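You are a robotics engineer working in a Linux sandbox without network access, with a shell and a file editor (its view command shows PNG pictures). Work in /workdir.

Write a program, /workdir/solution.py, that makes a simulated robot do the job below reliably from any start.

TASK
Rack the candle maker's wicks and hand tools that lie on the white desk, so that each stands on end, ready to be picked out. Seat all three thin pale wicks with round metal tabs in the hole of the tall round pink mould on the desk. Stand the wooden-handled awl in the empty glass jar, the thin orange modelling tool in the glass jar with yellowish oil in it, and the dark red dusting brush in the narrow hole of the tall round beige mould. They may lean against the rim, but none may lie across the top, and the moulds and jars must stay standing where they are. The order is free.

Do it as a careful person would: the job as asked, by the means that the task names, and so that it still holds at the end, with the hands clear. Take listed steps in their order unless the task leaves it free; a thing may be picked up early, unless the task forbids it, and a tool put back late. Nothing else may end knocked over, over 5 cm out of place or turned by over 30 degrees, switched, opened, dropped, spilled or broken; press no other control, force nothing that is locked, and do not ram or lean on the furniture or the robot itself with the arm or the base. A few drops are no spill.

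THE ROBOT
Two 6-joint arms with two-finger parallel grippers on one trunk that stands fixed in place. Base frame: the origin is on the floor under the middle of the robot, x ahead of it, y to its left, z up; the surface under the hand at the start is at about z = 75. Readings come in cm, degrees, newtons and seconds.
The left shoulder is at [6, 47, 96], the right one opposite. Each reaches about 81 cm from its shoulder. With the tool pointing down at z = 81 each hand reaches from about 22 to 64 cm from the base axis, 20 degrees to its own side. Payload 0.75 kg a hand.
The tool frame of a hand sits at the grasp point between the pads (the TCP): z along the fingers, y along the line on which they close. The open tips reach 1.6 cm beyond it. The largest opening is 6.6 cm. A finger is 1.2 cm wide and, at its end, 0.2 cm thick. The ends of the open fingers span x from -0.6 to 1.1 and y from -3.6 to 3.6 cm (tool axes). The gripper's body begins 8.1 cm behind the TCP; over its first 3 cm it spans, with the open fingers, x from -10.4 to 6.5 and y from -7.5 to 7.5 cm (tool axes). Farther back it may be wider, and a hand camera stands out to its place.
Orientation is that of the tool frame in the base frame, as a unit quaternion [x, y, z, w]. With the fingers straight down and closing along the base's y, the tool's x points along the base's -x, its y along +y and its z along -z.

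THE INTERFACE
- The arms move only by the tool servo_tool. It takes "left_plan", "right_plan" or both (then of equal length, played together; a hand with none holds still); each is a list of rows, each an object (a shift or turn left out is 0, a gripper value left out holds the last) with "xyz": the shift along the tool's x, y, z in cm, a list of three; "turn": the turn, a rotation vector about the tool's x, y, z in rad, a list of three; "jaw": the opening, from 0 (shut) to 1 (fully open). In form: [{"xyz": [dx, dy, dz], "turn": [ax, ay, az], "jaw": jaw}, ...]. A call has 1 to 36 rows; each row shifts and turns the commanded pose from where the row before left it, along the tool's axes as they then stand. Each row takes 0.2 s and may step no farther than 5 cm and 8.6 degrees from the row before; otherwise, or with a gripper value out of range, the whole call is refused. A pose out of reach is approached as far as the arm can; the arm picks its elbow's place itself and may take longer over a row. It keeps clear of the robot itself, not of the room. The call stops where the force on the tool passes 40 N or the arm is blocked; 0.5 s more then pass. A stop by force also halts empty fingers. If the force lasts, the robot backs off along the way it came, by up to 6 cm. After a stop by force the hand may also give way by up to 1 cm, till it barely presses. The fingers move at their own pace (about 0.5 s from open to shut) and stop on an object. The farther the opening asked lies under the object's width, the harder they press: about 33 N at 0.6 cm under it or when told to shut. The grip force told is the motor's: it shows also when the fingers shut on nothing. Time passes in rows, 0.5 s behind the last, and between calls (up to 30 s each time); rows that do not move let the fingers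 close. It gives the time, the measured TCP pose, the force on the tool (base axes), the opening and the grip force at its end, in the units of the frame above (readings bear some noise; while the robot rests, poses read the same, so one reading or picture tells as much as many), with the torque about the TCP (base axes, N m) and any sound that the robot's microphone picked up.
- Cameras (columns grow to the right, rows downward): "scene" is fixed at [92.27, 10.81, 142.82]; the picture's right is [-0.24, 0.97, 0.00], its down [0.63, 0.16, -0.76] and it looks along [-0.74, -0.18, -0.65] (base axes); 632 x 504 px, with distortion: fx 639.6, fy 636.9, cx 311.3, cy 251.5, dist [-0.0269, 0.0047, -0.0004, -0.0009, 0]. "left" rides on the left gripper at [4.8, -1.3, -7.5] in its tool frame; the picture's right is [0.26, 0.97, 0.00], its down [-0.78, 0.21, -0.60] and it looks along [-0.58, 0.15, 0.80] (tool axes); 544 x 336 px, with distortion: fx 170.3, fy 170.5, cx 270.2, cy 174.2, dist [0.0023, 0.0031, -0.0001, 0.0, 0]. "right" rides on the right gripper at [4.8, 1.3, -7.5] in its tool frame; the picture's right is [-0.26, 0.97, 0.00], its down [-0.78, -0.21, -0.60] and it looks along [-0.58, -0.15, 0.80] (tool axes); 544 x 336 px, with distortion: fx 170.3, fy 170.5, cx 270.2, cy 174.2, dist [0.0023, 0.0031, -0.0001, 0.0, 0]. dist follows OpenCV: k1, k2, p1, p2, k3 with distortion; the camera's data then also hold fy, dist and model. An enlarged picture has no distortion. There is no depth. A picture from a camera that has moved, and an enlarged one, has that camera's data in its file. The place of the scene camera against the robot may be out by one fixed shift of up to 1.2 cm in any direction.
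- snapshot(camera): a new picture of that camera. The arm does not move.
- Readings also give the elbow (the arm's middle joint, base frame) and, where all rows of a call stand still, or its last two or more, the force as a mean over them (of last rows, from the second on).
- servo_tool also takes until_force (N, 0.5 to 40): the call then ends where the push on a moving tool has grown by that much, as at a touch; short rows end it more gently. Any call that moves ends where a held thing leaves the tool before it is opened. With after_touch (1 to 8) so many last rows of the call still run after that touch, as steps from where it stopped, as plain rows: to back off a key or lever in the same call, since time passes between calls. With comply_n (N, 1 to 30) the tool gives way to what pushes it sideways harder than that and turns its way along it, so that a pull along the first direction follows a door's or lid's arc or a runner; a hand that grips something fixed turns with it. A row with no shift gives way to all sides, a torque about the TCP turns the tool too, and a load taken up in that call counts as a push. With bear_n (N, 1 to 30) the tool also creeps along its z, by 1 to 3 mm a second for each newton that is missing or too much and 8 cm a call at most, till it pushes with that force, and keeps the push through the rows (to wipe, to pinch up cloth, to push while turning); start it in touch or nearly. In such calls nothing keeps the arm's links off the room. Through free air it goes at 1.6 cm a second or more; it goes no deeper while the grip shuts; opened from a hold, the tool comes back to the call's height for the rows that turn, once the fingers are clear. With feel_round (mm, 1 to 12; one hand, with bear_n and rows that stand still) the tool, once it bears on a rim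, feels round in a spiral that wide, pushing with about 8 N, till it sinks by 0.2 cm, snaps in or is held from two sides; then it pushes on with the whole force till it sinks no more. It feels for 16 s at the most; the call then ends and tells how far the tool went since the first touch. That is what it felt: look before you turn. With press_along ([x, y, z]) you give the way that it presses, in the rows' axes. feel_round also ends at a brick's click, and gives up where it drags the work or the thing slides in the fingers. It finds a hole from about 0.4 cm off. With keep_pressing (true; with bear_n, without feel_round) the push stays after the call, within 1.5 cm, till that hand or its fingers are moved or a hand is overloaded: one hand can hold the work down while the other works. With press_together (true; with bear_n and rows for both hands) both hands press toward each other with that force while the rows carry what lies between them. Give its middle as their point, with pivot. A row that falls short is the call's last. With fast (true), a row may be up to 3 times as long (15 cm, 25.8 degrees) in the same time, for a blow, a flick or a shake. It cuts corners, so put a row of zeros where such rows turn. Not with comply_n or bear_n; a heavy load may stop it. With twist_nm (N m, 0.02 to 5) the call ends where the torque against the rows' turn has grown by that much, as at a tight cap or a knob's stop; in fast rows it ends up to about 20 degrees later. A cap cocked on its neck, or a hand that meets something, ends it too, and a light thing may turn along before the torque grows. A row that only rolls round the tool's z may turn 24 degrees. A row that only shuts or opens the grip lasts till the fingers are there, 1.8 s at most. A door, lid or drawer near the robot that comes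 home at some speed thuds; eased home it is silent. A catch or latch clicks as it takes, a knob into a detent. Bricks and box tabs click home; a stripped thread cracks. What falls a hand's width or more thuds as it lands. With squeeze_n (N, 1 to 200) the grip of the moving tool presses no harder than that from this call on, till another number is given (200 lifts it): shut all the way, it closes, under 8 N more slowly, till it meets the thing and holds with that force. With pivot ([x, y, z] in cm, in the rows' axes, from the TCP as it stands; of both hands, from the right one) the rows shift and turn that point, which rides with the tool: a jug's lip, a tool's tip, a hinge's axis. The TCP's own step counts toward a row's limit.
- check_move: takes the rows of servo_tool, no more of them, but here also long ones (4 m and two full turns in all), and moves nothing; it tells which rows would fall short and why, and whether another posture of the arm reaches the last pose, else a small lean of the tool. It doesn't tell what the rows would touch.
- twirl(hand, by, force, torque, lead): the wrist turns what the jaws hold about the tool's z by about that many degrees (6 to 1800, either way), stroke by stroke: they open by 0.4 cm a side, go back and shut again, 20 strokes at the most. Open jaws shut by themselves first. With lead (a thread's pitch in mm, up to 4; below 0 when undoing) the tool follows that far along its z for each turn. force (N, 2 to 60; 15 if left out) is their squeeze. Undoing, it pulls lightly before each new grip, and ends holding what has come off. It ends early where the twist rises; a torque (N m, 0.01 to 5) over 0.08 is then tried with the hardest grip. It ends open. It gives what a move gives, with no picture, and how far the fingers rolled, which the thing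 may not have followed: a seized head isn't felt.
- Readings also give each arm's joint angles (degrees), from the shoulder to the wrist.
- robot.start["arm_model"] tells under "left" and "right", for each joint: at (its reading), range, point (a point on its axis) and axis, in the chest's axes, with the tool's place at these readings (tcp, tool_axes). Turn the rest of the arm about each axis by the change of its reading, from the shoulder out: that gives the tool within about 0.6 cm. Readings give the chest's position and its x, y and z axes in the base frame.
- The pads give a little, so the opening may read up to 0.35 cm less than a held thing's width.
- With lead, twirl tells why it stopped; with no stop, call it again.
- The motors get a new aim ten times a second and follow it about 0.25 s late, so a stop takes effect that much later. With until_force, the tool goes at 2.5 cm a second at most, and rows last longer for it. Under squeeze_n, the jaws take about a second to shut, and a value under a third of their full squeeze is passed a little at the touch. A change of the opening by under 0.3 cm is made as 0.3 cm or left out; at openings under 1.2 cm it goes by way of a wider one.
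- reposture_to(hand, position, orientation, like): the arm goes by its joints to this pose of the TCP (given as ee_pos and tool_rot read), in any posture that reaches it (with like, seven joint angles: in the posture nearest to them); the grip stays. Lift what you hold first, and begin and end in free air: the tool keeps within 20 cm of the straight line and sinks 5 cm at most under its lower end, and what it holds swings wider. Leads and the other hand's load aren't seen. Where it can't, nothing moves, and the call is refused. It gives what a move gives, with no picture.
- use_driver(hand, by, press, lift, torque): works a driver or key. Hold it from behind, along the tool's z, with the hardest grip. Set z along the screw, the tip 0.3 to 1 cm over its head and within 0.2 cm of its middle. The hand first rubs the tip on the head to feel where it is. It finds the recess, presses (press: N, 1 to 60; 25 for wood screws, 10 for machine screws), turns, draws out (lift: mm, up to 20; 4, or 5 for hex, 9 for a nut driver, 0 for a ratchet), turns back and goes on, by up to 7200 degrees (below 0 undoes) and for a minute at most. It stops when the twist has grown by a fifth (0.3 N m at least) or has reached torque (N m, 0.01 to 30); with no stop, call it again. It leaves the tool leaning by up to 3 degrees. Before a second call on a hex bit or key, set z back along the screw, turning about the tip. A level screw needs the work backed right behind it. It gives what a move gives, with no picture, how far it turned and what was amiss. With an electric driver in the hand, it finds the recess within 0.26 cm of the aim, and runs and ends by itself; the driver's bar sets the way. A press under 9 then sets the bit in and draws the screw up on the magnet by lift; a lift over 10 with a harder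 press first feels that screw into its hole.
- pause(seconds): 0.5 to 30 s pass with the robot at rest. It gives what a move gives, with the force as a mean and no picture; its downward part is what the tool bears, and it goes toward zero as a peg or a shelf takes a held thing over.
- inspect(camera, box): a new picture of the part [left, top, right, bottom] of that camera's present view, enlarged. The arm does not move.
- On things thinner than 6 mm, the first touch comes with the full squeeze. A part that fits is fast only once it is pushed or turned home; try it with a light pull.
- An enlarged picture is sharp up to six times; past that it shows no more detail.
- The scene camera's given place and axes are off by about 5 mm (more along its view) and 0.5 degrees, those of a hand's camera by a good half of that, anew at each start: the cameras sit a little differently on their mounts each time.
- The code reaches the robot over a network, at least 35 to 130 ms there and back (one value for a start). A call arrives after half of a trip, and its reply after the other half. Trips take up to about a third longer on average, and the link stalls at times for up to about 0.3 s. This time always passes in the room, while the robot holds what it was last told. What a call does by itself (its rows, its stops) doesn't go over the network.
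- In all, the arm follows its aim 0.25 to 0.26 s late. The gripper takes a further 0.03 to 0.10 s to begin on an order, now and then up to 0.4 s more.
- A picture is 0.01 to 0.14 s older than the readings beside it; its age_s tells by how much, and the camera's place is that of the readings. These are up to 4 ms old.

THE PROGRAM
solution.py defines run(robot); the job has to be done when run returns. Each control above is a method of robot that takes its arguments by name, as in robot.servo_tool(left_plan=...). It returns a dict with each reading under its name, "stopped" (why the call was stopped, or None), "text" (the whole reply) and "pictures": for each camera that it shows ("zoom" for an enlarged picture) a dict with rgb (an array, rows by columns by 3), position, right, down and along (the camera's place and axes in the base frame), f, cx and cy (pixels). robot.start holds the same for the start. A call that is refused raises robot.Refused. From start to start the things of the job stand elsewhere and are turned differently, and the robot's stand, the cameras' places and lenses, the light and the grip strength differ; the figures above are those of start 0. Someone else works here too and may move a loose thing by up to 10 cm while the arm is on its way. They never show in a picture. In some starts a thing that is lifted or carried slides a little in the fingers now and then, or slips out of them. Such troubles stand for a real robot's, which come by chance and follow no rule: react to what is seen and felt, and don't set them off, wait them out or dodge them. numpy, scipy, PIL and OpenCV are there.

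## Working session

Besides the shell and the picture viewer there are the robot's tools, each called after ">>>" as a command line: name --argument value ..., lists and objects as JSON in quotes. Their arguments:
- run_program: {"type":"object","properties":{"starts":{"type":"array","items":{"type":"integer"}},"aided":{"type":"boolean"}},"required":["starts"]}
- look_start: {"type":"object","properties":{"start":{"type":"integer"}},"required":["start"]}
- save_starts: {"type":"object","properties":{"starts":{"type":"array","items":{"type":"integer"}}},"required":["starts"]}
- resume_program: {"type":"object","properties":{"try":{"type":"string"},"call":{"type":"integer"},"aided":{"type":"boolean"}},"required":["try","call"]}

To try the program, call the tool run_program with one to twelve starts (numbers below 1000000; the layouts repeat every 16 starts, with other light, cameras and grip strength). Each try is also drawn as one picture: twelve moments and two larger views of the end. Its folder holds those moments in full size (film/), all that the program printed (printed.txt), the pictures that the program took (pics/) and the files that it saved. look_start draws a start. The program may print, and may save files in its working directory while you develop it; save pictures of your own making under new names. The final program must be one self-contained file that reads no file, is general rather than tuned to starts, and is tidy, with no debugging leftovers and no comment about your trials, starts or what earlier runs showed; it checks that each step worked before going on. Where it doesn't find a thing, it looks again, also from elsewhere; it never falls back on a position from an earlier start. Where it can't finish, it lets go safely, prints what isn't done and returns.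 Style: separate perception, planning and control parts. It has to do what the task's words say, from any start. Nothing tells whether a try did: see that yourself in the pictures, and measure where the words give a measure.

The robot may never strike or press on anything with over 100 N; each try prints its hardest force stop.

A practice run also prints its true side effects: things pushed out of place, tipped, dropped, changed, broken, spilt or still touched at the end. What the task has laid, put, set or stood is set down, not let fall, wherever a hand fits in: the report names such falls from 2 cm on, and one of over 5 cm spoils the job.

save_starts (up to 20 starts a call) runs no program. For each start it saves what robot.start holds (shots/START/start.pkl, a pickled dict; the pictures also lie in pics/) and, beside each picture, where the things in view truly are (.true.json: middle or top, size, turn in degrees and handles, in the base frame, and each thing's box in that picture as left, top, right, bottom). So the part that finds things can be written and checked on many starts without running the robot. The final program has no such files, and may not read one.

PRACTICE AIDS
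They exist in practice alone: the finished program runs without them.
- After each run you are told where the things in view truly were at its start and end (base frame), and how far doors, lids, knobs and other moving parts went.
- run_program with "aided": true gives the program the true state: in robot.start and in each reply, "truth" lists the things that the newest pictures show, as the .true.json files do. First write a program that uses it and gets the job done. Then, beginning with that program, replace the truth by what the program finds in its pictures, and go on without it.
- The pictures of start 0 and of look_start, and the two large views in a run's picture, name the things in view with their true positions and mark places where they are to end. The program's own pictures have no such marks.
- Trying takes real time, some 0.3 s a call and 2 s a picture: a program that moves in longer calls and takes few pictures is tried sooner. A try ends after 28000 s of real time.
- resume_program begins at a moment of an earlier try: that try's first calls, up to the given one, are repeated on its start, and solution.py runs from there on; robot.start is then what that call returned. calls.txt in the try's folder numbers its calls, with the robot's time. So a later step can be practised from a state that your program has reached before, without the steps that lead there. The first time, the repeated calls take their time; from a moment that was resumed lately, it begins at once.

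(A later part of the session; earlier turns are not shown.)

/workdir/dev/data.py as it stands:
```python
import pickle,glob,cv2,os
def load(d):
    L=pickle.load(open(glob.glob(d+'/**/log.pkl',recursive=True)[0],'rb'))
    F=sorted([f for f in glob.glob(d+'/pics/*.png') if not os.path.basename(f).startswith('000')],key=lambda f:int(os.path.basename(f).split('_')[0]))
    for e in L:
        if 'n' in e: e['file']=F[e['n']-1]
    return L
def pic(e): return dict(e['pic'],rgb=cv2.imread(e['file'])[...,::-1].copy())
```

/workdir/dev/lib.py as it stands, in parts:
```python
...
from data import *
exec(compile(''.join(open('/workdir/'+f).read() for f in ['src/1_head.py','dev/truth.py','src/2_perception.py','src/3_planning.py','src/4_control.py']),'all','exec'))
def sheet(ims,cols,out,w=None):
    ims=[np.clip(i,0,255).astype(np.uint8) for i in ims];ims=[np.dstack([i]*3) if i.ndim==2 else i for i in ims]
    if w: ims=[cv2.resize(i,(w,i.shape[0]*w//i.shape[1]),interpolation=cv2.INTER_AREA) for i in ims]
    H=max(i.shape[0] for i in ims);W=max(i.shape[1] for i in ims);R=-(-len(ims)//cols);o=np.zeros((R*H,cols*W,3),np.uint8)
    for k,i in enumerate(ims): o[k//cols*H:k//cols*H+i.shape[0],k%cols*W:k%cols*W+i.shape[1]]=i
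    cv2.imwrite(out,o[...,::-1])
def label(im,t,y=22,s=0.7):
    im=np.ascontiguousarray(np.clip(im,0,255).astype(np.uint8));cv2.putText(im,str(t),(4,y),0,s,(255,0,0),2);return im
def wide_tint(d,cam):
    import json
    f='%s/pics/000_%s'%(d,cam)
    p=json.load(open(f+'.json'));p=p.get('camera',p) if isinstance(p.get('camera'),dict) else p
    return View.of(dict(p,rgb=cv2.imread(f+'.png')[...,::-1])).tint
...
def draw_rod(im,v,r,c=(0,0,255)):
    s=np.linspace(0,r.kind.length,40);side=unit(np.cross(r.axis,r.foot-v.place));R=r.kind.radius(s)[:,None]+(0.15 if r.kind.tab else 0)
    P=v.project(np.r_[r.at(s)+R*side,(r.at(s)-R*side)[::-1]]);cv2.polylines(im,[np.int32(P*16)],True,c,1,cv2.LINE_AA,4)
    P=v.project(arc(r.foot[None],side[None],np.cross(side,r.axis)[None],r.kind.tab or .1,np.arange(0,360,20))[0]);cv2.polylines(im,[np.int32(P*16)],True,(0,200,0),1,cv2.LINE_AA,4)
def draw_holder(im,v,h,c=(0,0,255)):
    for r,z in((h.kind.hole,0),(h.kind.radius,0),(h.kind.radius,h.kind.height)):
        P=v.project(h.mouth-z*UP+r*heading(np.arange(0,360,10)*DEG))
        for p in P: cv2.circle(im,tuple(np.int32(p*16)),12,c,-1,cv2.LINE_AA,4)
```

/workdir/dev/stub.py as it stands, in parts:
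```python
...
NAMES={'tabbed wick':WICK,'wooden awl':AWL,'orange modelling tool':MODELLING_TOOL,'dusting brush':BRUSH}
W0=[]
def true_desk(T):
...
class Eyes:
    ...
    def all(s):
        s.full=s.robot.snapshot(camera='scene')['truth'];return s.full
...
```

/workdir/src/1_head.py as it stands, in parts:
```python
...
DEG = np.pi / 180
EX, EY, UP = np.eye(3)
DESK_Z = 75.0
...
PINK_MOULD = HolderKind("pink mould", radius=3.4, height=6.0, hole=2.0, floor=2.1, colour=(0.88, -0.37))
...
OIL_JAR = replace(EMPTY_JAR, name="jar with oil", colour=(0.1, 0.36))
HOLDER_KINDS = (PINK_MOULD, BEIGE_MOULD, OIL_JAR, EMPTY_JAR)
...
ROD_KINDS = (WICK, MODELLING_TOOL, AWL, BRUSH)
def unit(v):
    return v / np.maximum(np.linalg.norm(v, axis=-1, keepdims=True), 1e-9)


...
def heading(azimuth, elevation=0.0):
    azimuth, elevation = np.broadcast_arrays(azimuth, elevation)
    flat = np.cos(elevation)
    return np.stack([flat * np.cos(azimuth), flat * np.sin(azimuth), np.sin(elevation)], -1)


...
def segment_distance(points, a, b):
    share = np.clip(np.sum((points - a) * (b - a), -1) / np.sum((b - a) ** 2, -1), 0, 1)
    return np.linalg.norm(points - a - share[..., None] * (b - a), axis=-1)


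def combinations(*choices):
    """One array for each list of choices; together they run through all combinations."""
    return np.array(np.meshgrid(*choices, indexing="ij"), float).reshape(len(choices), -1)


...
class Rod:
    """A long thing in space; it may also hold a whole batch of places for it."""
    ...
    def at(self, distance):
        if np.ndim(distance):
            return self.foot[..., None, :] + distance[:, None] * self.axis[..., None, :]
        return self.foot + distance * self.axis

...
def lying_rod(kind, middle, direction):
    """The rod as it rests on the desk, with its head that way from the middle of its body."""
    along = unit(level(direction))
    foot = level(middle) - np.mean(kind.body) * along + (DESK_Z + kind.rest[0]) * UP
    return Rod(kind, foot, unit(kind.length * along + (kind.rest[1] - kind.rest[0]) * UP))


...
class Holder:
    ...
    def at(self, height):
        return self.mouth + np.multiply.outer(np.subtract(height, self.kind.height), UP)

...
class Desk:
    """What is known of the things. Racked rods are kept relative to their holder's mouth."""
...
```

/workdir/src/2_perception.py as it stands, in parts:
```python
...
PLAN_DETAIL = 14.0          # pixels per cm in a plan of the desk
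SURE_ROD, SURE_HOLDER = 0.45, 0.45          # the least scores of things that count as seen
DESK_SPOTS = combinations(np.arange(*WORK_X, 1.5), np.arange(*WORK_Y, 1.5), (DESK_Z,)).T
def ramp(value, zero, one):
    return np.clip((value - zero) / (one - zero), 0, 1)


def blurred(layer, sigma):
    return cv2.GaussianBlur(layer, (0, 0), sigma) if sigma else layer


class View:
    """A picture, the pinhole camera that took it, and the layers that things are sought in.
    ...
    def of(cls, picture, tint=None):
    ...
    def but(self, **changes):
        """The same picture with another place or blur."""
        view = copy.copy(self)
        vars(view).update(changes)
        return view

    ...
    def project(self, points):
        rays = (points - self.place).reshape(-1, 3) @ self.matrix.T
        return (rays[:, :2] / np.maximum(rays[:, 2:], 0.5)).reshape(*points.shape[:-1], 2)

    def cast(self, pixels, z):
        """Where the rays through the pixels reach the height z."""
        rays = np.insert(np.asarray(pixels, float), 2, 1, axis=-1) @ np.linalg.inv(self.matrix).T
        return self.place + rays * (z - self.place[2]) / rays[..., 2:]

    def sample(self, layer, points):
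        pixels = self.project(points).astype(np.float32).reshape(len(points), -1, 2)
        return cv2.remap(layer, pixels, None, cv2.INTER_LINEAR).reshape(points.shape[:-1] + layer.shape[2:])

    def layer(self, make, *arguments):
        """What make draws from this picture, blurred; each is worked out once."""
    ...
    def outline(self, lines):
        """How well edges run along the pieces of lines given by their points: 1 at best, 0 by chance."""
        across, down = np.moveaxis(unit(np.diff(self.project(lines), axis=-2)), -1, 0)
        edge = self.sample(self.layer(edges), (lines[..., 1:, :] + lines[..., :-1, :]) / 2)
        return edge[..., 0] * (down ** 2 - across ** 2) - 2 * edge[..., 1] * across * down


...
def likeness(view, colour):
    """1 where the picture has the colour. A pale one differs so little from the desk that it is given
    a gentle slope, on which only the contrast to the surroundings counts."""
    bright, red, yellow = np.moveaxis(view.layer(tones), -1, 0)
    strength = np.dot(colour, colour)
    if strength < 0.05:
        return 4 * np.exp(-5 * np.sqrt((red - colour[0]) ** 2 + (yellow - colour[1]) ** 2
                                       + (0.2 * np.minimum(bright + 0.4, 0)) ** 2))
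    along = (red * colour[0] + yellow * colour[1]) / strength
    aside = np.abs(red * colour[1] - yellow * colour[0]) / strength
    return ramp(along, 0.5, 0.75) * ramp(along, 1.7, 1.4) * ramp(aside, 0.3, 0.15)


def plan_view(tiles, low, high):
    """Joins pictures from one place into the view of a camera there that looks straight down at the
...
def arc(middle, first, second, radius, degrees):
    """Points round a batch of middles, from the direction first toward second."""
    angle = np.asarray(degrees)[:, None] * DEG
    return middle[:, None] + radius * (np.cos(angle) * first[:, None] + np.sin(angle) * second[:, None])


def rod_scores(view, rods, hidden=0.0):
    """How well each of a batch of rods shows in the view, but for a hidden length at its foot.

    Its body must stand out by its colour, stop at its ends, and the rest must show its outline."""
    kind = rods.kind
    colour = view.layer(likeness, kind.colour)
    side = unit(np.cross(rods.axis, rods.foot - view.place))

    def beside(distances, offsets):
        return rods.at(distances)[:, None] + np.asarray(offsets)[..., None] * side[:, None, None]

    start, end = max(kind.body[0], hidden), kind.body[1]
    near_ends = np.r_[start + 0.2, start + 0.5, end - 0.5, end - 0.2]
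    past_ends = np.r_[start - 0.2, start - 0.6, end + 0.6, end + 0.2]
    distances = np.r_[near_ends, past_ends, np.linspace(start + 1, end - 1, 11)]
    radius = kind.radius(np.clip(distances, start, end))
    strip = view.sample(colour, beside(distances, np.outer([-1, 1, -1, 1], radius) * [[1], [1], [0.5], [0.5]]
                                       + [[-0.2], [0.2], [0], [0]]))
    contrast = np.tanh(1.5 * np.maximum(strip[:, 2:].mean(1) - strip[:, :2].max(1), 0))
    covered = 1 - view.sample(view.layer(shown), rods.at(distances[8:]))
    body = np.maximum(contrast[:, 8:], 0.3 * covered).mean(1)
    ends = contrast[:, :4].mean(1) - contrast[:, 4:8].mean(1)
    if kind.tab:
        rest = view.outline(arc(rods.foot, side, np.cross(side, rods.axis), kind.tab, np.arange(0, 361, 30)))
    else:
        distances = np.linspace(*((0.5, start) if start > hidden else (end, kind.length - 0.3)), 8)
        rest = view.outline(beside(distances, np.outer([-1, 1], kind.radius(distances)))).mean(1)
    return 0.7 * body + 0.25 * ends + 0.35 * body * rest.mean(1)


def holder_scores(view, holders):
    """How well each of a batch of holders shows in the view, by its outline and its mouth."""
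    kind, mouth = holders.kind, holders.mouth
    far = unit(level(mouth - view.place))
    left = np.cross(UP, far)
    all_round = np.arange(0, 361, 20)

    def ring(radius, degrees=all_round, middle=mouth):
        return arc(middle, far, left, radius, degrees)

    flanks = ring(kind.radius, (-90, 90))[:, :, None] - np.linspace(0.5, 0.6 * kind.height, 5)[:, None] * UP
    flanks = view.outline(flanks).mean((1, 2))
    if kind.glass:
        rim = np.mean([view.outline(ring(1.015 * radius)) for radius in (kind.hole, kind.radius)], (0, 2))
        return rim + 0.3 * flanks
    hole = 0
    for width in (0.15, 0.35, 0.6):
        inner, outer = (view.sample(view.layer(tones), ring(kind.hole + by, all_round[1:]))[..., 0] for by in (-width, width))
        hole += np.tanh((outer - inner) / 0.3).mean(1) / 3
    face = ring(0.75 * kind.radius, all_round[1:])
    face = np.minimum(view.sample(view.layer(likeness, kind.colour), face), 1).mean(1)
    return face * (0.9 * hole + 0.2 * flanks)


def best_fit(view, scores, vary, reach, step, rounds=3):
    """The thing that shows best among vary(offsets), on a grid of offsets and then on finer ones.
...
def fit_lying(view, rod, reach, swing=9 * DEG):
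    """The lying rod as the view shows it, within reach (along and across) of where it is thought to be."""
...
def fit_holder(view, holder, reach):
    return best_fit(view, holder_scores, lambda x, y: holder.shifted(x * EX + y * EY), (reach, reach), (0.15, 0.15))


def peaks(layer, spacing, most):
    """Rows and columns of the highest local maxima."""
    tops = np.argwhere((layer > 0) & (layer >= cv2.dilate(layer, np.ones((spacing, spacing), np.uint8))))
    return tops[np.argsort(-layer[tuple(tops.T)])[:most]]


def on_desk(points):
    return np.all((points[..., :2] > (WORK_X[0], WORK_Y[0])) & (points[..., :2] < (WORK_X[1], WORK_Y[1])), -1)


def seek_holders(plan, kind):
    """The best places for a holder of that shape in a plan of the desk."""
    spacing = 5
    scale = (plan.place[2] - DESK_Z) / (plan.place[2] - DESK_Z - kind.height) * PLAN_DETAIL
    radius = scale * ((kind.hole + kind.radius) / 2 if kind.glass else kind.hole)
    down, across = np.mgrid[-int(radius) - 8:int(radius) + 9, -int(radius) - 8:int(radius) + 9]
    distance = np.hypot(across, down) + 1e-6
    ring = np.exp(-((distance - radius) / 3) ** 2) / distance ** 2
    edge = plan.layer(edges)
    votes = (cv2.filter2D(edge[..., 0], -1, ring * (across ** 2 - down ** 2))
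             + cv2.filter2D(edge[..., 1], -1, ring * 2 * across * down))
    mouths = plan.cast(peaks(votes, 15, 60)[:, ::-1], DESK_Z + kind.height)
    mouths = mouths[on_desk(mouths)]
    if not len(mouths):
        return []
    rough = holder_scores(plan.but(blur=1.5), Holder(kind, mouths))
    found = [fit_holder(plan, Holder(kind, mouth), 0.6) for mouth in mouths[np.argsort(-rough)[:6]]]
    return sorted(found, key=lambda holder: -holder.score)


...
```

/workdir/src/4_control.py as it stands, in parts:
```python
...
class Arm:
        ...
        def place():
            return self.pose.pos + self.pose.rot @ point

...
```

```bash
cd /workdir; python - <<'E'
p='src/2_perception.py';s=open(p).read()
s=s.replace("ramp(along, 1.7, 1.4)","ramp(along, 1.55, 1.3)")
a=s.index('def rod_scores');b=s.index('def holder_scores')
s=s[:a]+'''def rod_scores(view, rods, sunk=0.0):
    """How well each of a batch of rods shows in the view, but for a length that is sunk in a holder.

    Its body must stand out by its colour and stop at its ends, and the rest must show its outline."""
    kind = rods.kind
    side = unit(np.cross(rods.axis, rods.foot - view.place))

    def beside(distances, offsets):
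        return rods.at(distances)[:, None] + np.asarray(offsets)[..., None] * side[:, None, None]

    start, end = max(kind.body[0], sunk), kind.body[1]
    near_ends = np.r_[start + 0.2, start + 0.5, end - 0.5, end - 0.2]
    past_ends = np.r_[start - 0.2, start - 0.6, end + 0.6, end + 0.2]
    distances = np.r_[near_ends, past_ends, np.linspace(start + 1, end - 1, 11)]
    radius = kind.radius(np.clip(distances, start, end))
    strip = beside(distances, [-radius - 0.2, radius + 0.2, 0 * radius, -radius / 2, radius / 2])
    colour = view.sample(view.layer(likeness, kind.colour), strip)
    contrast = np.tanh(1.5 * np.maximum(colour[:, 2:].mean(1) - colour[:, :2].max(1), 0))
    if kind.tab:
        # An edge may pass through the pale colour, but only a stem differs from both sides alike.
        left, right, inside = np.moveaxis(view.sample(view.layer(tones), strip[:, :3]) * [0.15, 1, 1], 1, 0)
        contrast *= ramp(np.sum(unit(inside - left) * unit(inside - right), -1), -0.2, 0.3)
        across = view.sample(view.layer(tones), beside(np.zeros(1), kind.tab * np.c_[[-0.65, 0.65, -1.6, 1.6]]))
        rest = view.outline(arc(rods.foot, side, np.cross(side, rods.axis), kind.tab, np.arange(0, 361, 30)))
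        rest = rest.mean(1) + 0.5 * np.tanh(4 * np.linalg.norm(across[:, :2] - across[:, 2:], axis=-1).min((1, 2)))
    else:
        bare = np.linspace(*((end, kind.length - 0.3) if end < kind.length else (0.5, start)), 8)
        rest = view.outline(beside(bare, np.outer([-1, 1], kind.radius(bare)))).mean((1, 2))
    covered = 1 - view.sample(view.layer(shown), rods.at(distances[8:]))
    body = np.maximum(contrast[:, 8:], 0.3 * covered).mean(1)
    ends = contrast[:, :4].mean(1) - contrast[:, 4:8].mean(1)
    return body * (0.85 if sunk else 0.7 + 0.3 * rest) + 0.25 * ends


'''+s[b:]
a=s.index('def seek_holders')
s=s[:a]+'''def seek_holders(plan, kind, known):
    """Likely places of a holder of that shape in a plan of the desk: the known ones, and where
    edges form a ring as wide as its mouth."""
    scale = (plan.place[2] - DESK_Z) / (plan.place[2] - DESK_Z - kind.height) * PLAN_DETAIL
    radius = scale * ((kind.hole + kind.radius) / 2 if kind.glass else kind.hole)
    down, across = np.indices((2 * int(radius) + 17,) * 2) - (int(radius) + 8)
    distance = np.hypot(across, down) + 1e-6
    ring = np.exp(-((distance - radius) / 3) ** 2) / distance ** 2
    edge = plan.layer(edges)
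    votes = (cv2.filter2D(edge[..., 0], -1, ring * (across ** 2 - down ** 2))
             + cv2.filter2D(edge[..., 1], -1, ring * 2 * across * down))
    mouths = plan.cast(peaks(votes, 15, 80)[:, ::-1], DESK_Z + kind.height)
    mouths = mouths[on_desk(mouths)]
    if len(mouths):
        mouths = mouths[np.argsort(-holder_scores(plan.but(blur=1.5), Holder(kind, mouths)))[:8]]
    return [fit_holder(plan, Holder(kind, mouth), 0.6) for mouth in [*known, *mouths]]


def oiliness(view, jar):
    inside = arc(jar.at(np.array([1.0, 2.0, 3.0])), EX[None], EY[None], 1.5, np.arange(0, 360, 30))
    return np.median(view.sample(view.layer(tones), inside)[..., 2])


def find_holders(plan, desk):
    """The holders in a plan of the desk. One that is still where it was is taken on less evidence."""
    found = {}
    for kind in HOLDER_KINDS:
        known = [desk.holders[kind].mouth] if kind in desk.holders else []
        best = SURE_HOLDER
        for holder in seek_holders(plan, kind, known):
            score = holder.score + sum(0.2 * (np.linalg.norm(holder.mouth - mouth) < 1) for mouth in known)
            free = all(np.linalg.norm(holder.mouth - other.mouth) > 5.5
                       for other in found.values() if other.kind is not kind)
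            if score > best and free and (not kind.glass or (oiliness(plan, holder) > 0.08) == (kind is OIL_JAR)):
                found[kind], best = holder, score
    return found


def find_rods(plan, kind, desk):
    """The rods of that kind that lie in a plan of the desk, the clearest first."""
    width = int(PLAN_DETAIL * (4 * kind.radius(kind.grips[0]) + 0.3)) | 1
    thin = cv2.morphologyEx(plan.layer(likeness, kind.colour), cv2.MORPH_TOPHAT, np.ones((width, width), np.uint8))
    seeds = peaks(blurred(np.minimum(thin, 1), max(width / 8, 1.5)) - 0.2, 15, 1000)
    seeds = plan.cast(seeds[:, ::-1], DESK_Z + np.mean(kind.rest))
    directions = heading(np.arange(0, 180, 2 if kind.tab else 4) * DEG)
    leads = []
    for seed in seeds[on_desk(seeds)][:100 * kind.count]:
        scores = rod_scores(plan, lying_rod(kind, seed, directions))
        leads.append((scores.max(), seed, directions[scores.argmax()]))
    rods = []
    for _, seed, direction in sorted(leads, key=lambda lead: -lead[0]):
        if len(rods) < kind.count + 4 and all(segment_distance(seed, rod.foot, rod.head) > 0.6 for rod in rods):
            ways = [fit_lying(plan, lying_rod(kind, seed, sign * direction), (5, 0.4), 3 * DEG) for sign in (1, -1)]
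            rod = max(ways, key=lambda way: way.score)
            rod.margin = abs(ways[0].score - ways[1].score)
            if all(np.linalg.norm(rod.middle - other.middle) > 1 for other in rods):
                rods.append(rod)
    if kind.holder in desk.holders:     # what stands in the holder seems to lie across its mouth
        mouth = plan.cast(plan.project(desk.holders[kind.holder].mouth), DESK_Z)
        rods = [rod for rod in rods if segment_distance(mouth, rod.foot, rod.head) > kind.holder.hole + 0.5]
    return sorted(rods, key=lambda rod: -rod.score)


def pin(view, holder, reach):
    """The view with its camera shifted so that it shows the holder just where that is thought to be.
    Whatever it shows near the holder is then right relative to it. None if the holder isn't seen."""
    seen = fit_holder(view.but(blur=1.0), holder, reach)
    view.seen = seen
    return view.but(place=view.place + holder.mouth - seen.mouth) if seen.score > SURE_HOLDER - 0.3 else None


def fit_held(view, rod, reach):
    """The rod in the air as the view shows it, at the distance where it is thought to be."""
    side = unit(np.cross(rod.axis, rod.middle - view.place))
    up = unit(np.cross(rod.middle - view.place, side))
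    centre = np.mean(rod.kind.body)
    fine = 1.0 if rod.kind.tab else 2.0

    def vary(ahead, aside, angle, nod):
        axis = unit(rod.axis + angle * side + nod * np.cross(side, rod.axis))
        return Rod(rod.kind, rod.middle + ahead * up + aside * side - centre * axis, axis)

    return best_fit(view, rod_scores, vary, (reach, reach, 12 * DEG, 6 * DEG),
                    (0.3, 0.12 * fine, 1.5 * DEG * fine, 6 * DEG))


def fuse(sightings, expected, mouth):
    """The rod that best explains what pinned views show of it, by least squares on its foot and
    head. Also gives how far its foot may be off, from the views' spread and their disagreement."""
    length = expected.kind.length
    rows, values = [], []

    def claim(direction, shares, rod, doubt):
        rows.append(np.outer(shares, direction).ravel() / doubt)
        values.append(rows[-1] @ np.r_[rod.foot, rod.head])

    for direction in np.eye(3):
        claim(direction, (0.3, 0.7), expected, 1.5)
        claim(direction, (-1, 1), expected, 4 * DEG * length)
    claim(expected.axis, (-1, 1), expected, 0.02)
    for view, rod, twist in sightings:
        side = unit(np.cross(rod.axis, rod.foot - view.place))
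        for distance in rod.kind.body:
            point, shares = rod.at(distance), (1 - distance / length, distance / length)
            doubt = 0.08 + twist * np.linalg.norm(point - mouth)
            claim(side, shares, rod, doubt)
            claim(unit(np.cross(side, point - view.place)), shares, rod, 0.1 + 0.05 * distance)
    rows, values = np.array(rows), np.array(values)
    spread = np.linalg.inv(rows.T @ rows)
    foot, head = np.split(spread @ rows.T @ values, 2)
    misfit = np.sum((rows @ np.r_[foot, head] - values) ** 2) / (len(rows) - 6)
    doubt = np.sqrt(np.linalg.eigvalsh(spread[:2, :2])[-1] * max(misfit, 1))
    return Rod(expected.kind, foot, unit(head - foot), misfit), doubt


def find_standing(views, kind, holder):
    """The rods that pinned views show standing in the holder."""
    def disc(radius, points):
        grid = combinations(*[np.linspace(-1, 1, points)] * 2, (0,)).T
        return radius * grid[np.linalg.norm(grid, axis=1) <= 1]

    depth = holder.kind.height - holder.kind.floor
    room = holder.kind.hole - 0.25
    feet, necks = np.broadcast_arrays(disc(room - kind.tab, 11)[:, None] - depth * UP, disc(room, 23))
    rods = Rod(kind, holder.mouth + feet.reshape(-1, 3), unit(necks - feet).reshape(-1, 3))
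    scores = np.array([rod_scores(view, rods, depth + 0.3) for view in views])
    marks = rods.at(np.array([depth + 1, kind.length - 1]))
    found = []
    while len(found) < kind.count:
        best = np.argmax(scores.sum(0))
        rod = Rod(kind, rods.foot[best], rods.axis[best], scores[:, best].copy())
        if rod.score.max() < SURE_ROD - 0.15:
            break
        found.append(rod)
        for view, row in zip(views, scores):    # a stem that is explained is no proof of another
            side = unit(np.cross(rod.axis, rod.foot - view.place))
            same = np.abs((marks - rod.foot) @ side).mean(1) < 0.2
            row[same] = np.minimum(row[same], 0.28)
    return found


'''
s=s.replace("SURE_ROD, SURE_HOLDER = 0.45, 0.45 ","SURE_ROD, SURE_HOLDER = 0.45, 0.72 ")
open(p,'w').write(s)
E
cat > dev/t_survey.py <<'E'
import sys;sys.path.insert(0,'dev')
from lib import *
R=['009_start0','010_start1','013_start2','009_start3','010_start4','010_start5']+['013_start%d'%i for i in range(6,17)]
if sys.argv[1:]: R=[R[int(i)] for i in sys.argv[1:]]
ims=[]
for r in R:
    L=load('runs/'+r);tint=wide_tint('runs/'+r,'scene');T=[View.of(pic(e),tint) for e in L if e['tag']=='tile6'];W0.clear();d=true_desk(L[0]['truth'])
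    t=time.time();v=plan_view(T,(17,-56),(72,52));im=label(v.rgb,r,50,2);o=r[9:]
    H=find_holders(v,Desk());sh=H[PINK_MOULD].mouth-d.holders[PINK_MOULD].mouth
    for k,f in H.items():
        o+=' |%s %.2f(%.1f)'%(k.name[0],f.score,np.linalg.norm(f.mouth-d.holders[k].mouth-sh));draw_holder(im,v,f)
        o+='/%.2f'%max([0]+[g.score for g in seek_holders(v,k,[]) if all(np.linalg.norm(g.mouth-h.mouth)>5.5 for h in (H.values() if k.glass else [f]))])
    for k in ROD_KINDS:
        F=find_rods(v,k,Desk(H));o+=' |'+k.name[0]
        for f in F[:k.count]:
            x=min((x for x in d.lying if x.kind is k),key=lambda x:np.linalg.norm(centre(f)-centre(x)))
            o+=' %.2f(%.1f,%.2f)'%(f.score,np.linalg.norm(centre(f)-centre(x)-sh),f.margin*(np.sign(f.axis@x.axis) if k.tab else 1));draw_rod(im,v,f)
        o+='/%.2f'%(F[k.count].score if len(F)>k.count else 0)
    print(o.replace('0.','.'),round(time.time()-t,1));ims.append(im)
sheet(ims,3 if len(ims)>4 else 1,'tmp/a.png',660 if len(ims)>4 else None)
E
python dev/t_survey.py
cat > dev/t_aim.py <<'E'
import sys;sys.path.insert(0,'dev')
from lib import *
K={k.name:k for k in ROD_KINDS};ims=[]
for r in sys.argv[1:]:
    L=[e for e in load('runs/'+r) if e['tag']=='aim'];tint={c:wide_tint('runs/'+r,c) for c in('scene','left','right')}
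    for a,b in zip(L[::2],L[1::2]):
        k=K[a['kind']];h=true_desk(a['truth']).holders[k.holder];rod=Rod(k,a['foot'],a['axis']);S=[];o=k.name[:4];t=time.time()
        tr=min([x for x in a['truth'] if NAMES.get(x['name']) is k],key=lambda x:np.linalg.norm(x['centre']-centre(rod)))
        for e in(a,b):
            v=View.of(pic(e),tint[e['cam']]);p=pin(v,h,3.5);im=label(v.rgb,len(ims));ims.append(im);draw_holder(im,v,v.seen);o+=' |h%.2f %s'%(v.seen.score,(v.seen.mouth-h.mouth)[:2].round(1))
            if p: f=fit_held(p,rod,2);draw_rod(im,p,f);o+=' r%.2f'%f.score;S.append((p,f,0.01 if e is a else 0.06))
        f,d=fuse(S,rod,h.mouth)
        print(o,'err',centre(f)-tr['centre'],'doubt %.2f mis %.1f'%(d,f.score),'tilt %.1f'%np.degrees(np.arccos(f.axis[2])),tr['tilt'] if k.tab else '',round(time.time()-t,1))
sheet(ims[:24],4,'tmp/b.png',480)
E
python dev/t_aim.py 010_start1 010_start4 009_start3
```

```text
0 |p .99(.0)/.00 |b .93(.3)/.61 |j .95(.2)/.00 |e .81(.2)/.00 |w .85(.1,.26) .72(.1,.23) .65(.4,.17)/.32 |m 1.03(.3,.01)/.29 |a 1.10(.4,.26)/.59 |b 1.10(.3,.15)/.25 1.3
1 |p .99(.0)/.00 |b .92(.5)/.62 |j .91(.1)/.00 |e .82(.2)/.00 |w .78(.1,.15) .75(.1,.21) .74(.2,.14)/.28 |m 1.03(.4,.03)/.33 |a 1.07(.2,.26)/.60 |b 1.08(.5,.28)/.25 1.3
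2 |p 1.04(.0)/.00 |b .90(.8)/.54 |j .98(.3)/.56 |e .87(.5)/.56 |w .93(.5,.16) .88(.4,.22) .87(.5,.15)/.29 |m .59(.8,.02)/.30 |a 1.06(.7,.25)/.23 |b .96(1.9,.08)/.35 1.2
3 |p 1.02(.0)/.00 |b .91(.9)/.59 |j .79(.5)/.71 |e .85(.5)/.71 |w .95(.2,.14) .92(.3,.23) .76(.2,.17)/.30 |m 1.04(1.2,.01)/.30 |a 1.08(.4,.24)/.62 |b 1.02(1.8,.23)/.31 1.2
4 |p 1.03(.0)/.00 |b .93(.5)/.46 |j .95(.2)/.00 |e .85(.3)/.00 |w .83(.2,.25) .76(.3,.20) .74(.2,.22)/.32 |m 1.07(.8,.01)/.44 |a 1.06(.4,.21)/.76 |b 1.07(.7,.31)/.33 1.2
5 |p 1.03(.0)/.00 |b .93(.1)/.53 |j .95(.1)/.55 |e .92(.2)/.55 |w .83(.1,.03) .83(.1,.10) .72(.0,.05)/.38 |m 1.04(.2,.00)/.43 |a 1.08(.2,.21)/.78 |b 1.01(.3,.20)/.28 1.4
6 |p 1.04(.0)/.00 |b .92(.6)/.50 |j .96(.3)/.00 |e .88(.3)/.00 |w .95(.3,.32) .76(.2,.22) .75(.2,.20)/.35 |m 1.05(.8,.01)/.40 |a 1.08(.7,.24)/.69 |b .97(1.4,.12)/.35 1.3
7 |p .94(.0)/.00 |b .92(.3)/.64 |j .90(.2)/.54 |e .82(.2)/.54 |w .67(.2,.25) .67(.6,-.35) .67(.7,-.20)/.28 |m 1.04(.4,.00)/.36 |a 1.05(.5,.20)/.70 |b 1.08(.5,.28)/.27 1.3
8 |p 1.03(.0)/.00 |b .93(.6)/.69 |j .93(.0)/.00 |e .99(.3)/.00 |w .78(.1,.18) .74(.1,.20) .73(.2,.20)/.27 |m 1.04(.5,.01)/.44 |a 1.06(.2,.24)/.59 |b 1.10(.4,.28)/.24 1.4
9 |p .94(.0)/.00 |b .91(.9)/.72 |j .83(.3)/.57 |e .86(.7)/.57 |w .89(.3,.29) .88(.1,.20) .73(.2,-.06)/.45 |m 1.08(.8,.03)/.36 |a 1.04(.5,.19)/.39 |b 1.05(1.3,.33)/.28 1.5
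10 |p .90(.0)/.04 |b .92(.6)/.60 |j .94(.4)/.47 |e .85(.7)/.47 |w .85(.4,.57) .70(.3,-.20) .69(.3,-.34)/.43 |m 1.04(.9,.02)/.47 |a 1.07(1.0,.21)/.33 |b 1.10(.9,.27)/.41 1.3
11 |p 1.02(.0)/.00 |b .93(.6)/.57 |j .97(.1)/.00 |e .97(.3)/.00 |w .82(.3,.25) .72(.2,.20) .70(.2,.16)/.51 |m 1.06(.2,.00)/.33 |a 1.06(.3,.23)/.35 |b 1.07(.3,.31)/.25 1.4
12 |p .99(.0)/.08 |b .93(.2)/.57 |j .94(.1)/.00 |e .97(.2)/.00 |w .89(.1,.30) .72(.1,.17) .70(.1,.19)/.41 |m 1.05(.2,.01)/.40 |a 1.08(.1,.27)/.53 |b 1.07(.3,.31)/.25 1.4
13 |p .98(.0)/.00 |b .92(.5)/.62 |j .92(.4)/.00 |e .88(.4)/.00 |w .82(.4,.27) .76(.5,.10) .75(.6,.09)/.41 |m 1.05(.7,.00)/.36 |a 1.08(.7,.25)/.66 |b 1.08(.9,.27)/.27 1.2
14 |p 1.02(.0)/.12 |b .93(.4)/.76 |j .78(.2)/.57 |e .79(.3)/.57 |w 1.03(.1,.37) .89(.2,.24) .84(.2,.19)/.32 |m 1.02(.4,.02)/.45 |a 1.08(.3,.22)/.44 |b 1.09(.4,.34)/.31 1.2
15 |p 1.04(.0)/.02 |b .94(.3)/.56 |j .91(.2)/.57 |e .87(.3)/.57 |w 1.00(.3,.25) .89(.2,.23) .73(.3,.18)/.29 |m 1.05(.3,.02)/.24 |a .99(.2,.17)/.60 |b 1.00(.9,.22)/.34 1.2
16 |p 1.00(.0)/.00 |b .94(.6)/.55 |j .96(.2)/.00 |e .92(.3)/.00 |w .86(.2,.23) .75(.2,.26) .72(.1,.23)/.32 |m 1.04(.4,.00)/.29 |a 1.09(.3,.24)/.20 |b 1.10(.6,.15)/.29 1.2
wick |h0.94 [0.9 0.2] r0.94 |h0.94 [0.2 1.4] r0.52 err [-0.05 -0.14  0.29] doubt 0.18 mis 0.1 tilt 2.1 3 1.4
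wick |h0.89 [0.8 0.2] r1.05 |h0.91 [0.1 1.5] r0.68 err [-0.09  0.04  0.2 ] doubt 0.15 mis 0.1 tilt 2.7 4 0.6
wick |h0.87 [0.9 0.1] r1.08 |h0.83 [0.  1.8] r0.60 err [-0.05 -0.11  0.32] doubt 0.19 mis 0.1 tilt 2.7 4 0.6
wick |h0.88 [0.9 0.1] r1.06 |h0.74 [-0.2  1.8] r0.55 err [-0.01 -0.09  0.19] doubt 0.15 mis 0.1 tilt 2.2 4 0.6
wick |h0.92 [0.9 0.2] r0.94 |h0.88 [0.2 1.4] r0.46 err [ 0.01 -0.11  0.36] doubt 0.19 mis 0.2 tilt 1.7 3 0.6
wick |h0.93 [0.9 0.2] r1.09 |h0.84 [0.2 1.4] r0.52 err [-0.17  0.07  0.17] doubt 0.14 mis 0.1 tilt 1.7 3 0.6
mode |h0.74 [0.9 0.2] r0.87 |h0.81 [0.7 2.7] r0.65 err [ 0.01 -0.68  0.36] doubt 0.39 mis 0.3 tilt 20.9  0.2
mode |h0.75 [0.9 0.2] r0.91 |h0.75 [0.7 2.7] r0.64 err [ 0.02 -0.67  0.37] doubt 0.37 mis 0.6 tilt 21.2  0.2
awl |h0.73 [1. 0.] r0.84 |h0.65 [0.4 2. ] r0.69 err [ 0.01 -0.22  0.42] doubt 0.58 mis 0.2 tilt 21.9  0.2
awl |h0.69 [1.  0.1] r0.83 |h0.63 [0.5 2. ] r0.65 err [ 0.05 -0.26  0.33] doubt 0.55 mis 0.2 tilt 21.8  0.2
brus |h0.84 [ 1.3 -0.1] r0.87 |h0.92 [0.7 0.2] r0.60 err [-0.31 -0.18  0.15] doubt 0.11 mis 0.1 tilt 9.3  0.2
brus |h0.81 [ 1.2 -0.2] r0.99 |h0.93 [0.8 0.2] r0.57 err [-0.06 -0.27  0.26] doubt 0.10 mis 0.3 tilt 9.5  0.2
wick |h0.98 [0.3 1.2] r0.97 |h0.91 [-1.  -2.6] r0.92 err [-0.36 -0.08 -0.  ] doubt 0.13 mis 0.1 tilt 1.1 2 0.7
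wick |h0.97 [0.2 1.1] r0.97 |h0.90 [-0.9 -2.5] r0.94 err [-0.22  0.03  0.01] doubt 0.11 mis 0.1 tilt 1.6 3 0.6
wick |h0.86 [0.2 1.1] r1.06 |h0.88 [-0.3  0.4] r0.95 err [0.09 0.04 0.33] doubt 0.14 mis 0.0 tilt 1.7 3 0.6
wick |h0.93 [0.2 1.3] r1.07 |h0.94 [-0.3  0.6] r0.92 err [-0.1  -0.11  0.18] doubt 0.12 mis 0.1 tilt 2.9 3 0.6
wick |h0.97 [0.1 1.2] r0.90 |h0.86 [-0.9 -2.6] r0.98 err [-0.26  0.03 -0.31] doubt 0.14 mis 0.1 tilt 0.9 2 0.6
wick |h0.89 [0.1 1.3] r1.06 |h0.86 [-0.9 -2.5] r0.82 err [-0.27 -0.15 -0.11] doubt 0.11 mis 0.1 tilt 1.5 3 0.6
mode |h0.81 [0.2 1.2] r1.00 |h0.66 [-0.5  0.3] r0.85 err [-0.26 -0.11 -0.66] doubt 0.34 mis 0.1 tilt 21.6  0.2
mode |h0.79 [0.2 1.2] r0.99 |h0.61 [-0.6  0.3] r0.81 err [-0.21 -0.14 -0.58] doubt 0.30 mis 0.1 tilt 21.9  0.2
awl |h0.71 [0.3 1. ] r0.58 |h0.66 [-0.   0.8] r0.48 err [-0.69  0.54 -1.64] doubt 0.55 mis 1.0 tilt 22.8  0.2
awl |h0.68 [0.3 1.1] r0.62 |h0.53 [0.  0.8] r0.49 err [-0.66  0.83 -1.58] doubt 0.73 mis 2.2 tilt 23.6  0.2
brus |h0.85 [0.2 1.1] r0.96 |h1.00 [0.3 0.8] r0.98 err [ 0.13 -0.4  -0.16] doubt 0.12 mis 0.1 tilt 9.5  0.2
brus |h0.84 [0.4 0.8] r0.95 |h0.99 [0.3 0.8] r0.98 err [-0.1  -0.02  0.02] doubt 0.10 mis 0.3 tilt 9.2  0.2
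wick |h0.98 [-1.3 -2.3] r1.02 |h0.92 [-1.6 -1.5] r0.91 err [0.12 0.21 0.08] doubt 0.14 mis 0.2 tilt 1.7 3 0.6
wick |h0.94 [-1.2 -2.5] r1.01 |h0.94 [-1.6 -1.4] r0.94 err [-0.07  0.22 -0.06] doubt 0.13 mis 0.2 tilt 1.6 3 0.6
wick |h0.99 [-1.3 -2.4] r0.91 |h0.90 [0.8 1.4] r0.91 err [0.02 0.35 0.16] doubt 0.16 mis 0.1 tilt 1.1 2 0.6
wick |h0.89 [-1.2 -2.6] r1.06 |h0.86 [0.9 1.6] r0.75 err [-0.12  0.02  0.01] doubt 0.14 mis 0.2 tilt 1.2 2 0.6
wick |h0.86 [-1.3 -2.5] r1.11 |h0.90 [ 1.3 -1.9] r0.94 err [ 0.07  0.52 -0.09] doubt 0.15 mis 0.5 tilt 4.0 2 0.6
wick |h0.96 [-1.2 -2.3] r1.06 |h0.85 [ 1.2 -1.8] r0.85 err [-0.04 -0.08  0.07] doubt 0.14 mis 0.1 tilt 1.1 2 0.6
mode |h0.84 [-1.4 -3. ] r0.79 |h0.72 [ 0.7 -0. ] r0.73 err [ 0.13  0.64 -0.21] doubt 0.40 mis 0.2 tilt 24.0  0.2
mode |h0.86 [-1.4 -2.9] r0.79 |h0.68 [0.6 0.1] r0.80 err [ 0.07  0.31 -0.17] doubt 0.37 mis 0.2 tilt 22.3  0.2
awl |h0.88 [-1.4 -3. ] r0.75 |h0.70 [1.2 0.6] r0.78 err [0.17 0.08 0.15] doubt 0.70 mis 0.2 tilt 23.2  0.2
awl |h0.80 [-1.5 -2.9] r0.73 |h0.68 [1.2 0.5] r0.85 err [ 0.08 -0.04 -0.01] doubt 0.64 mis 0.1 tilt 23.3  0.2
```

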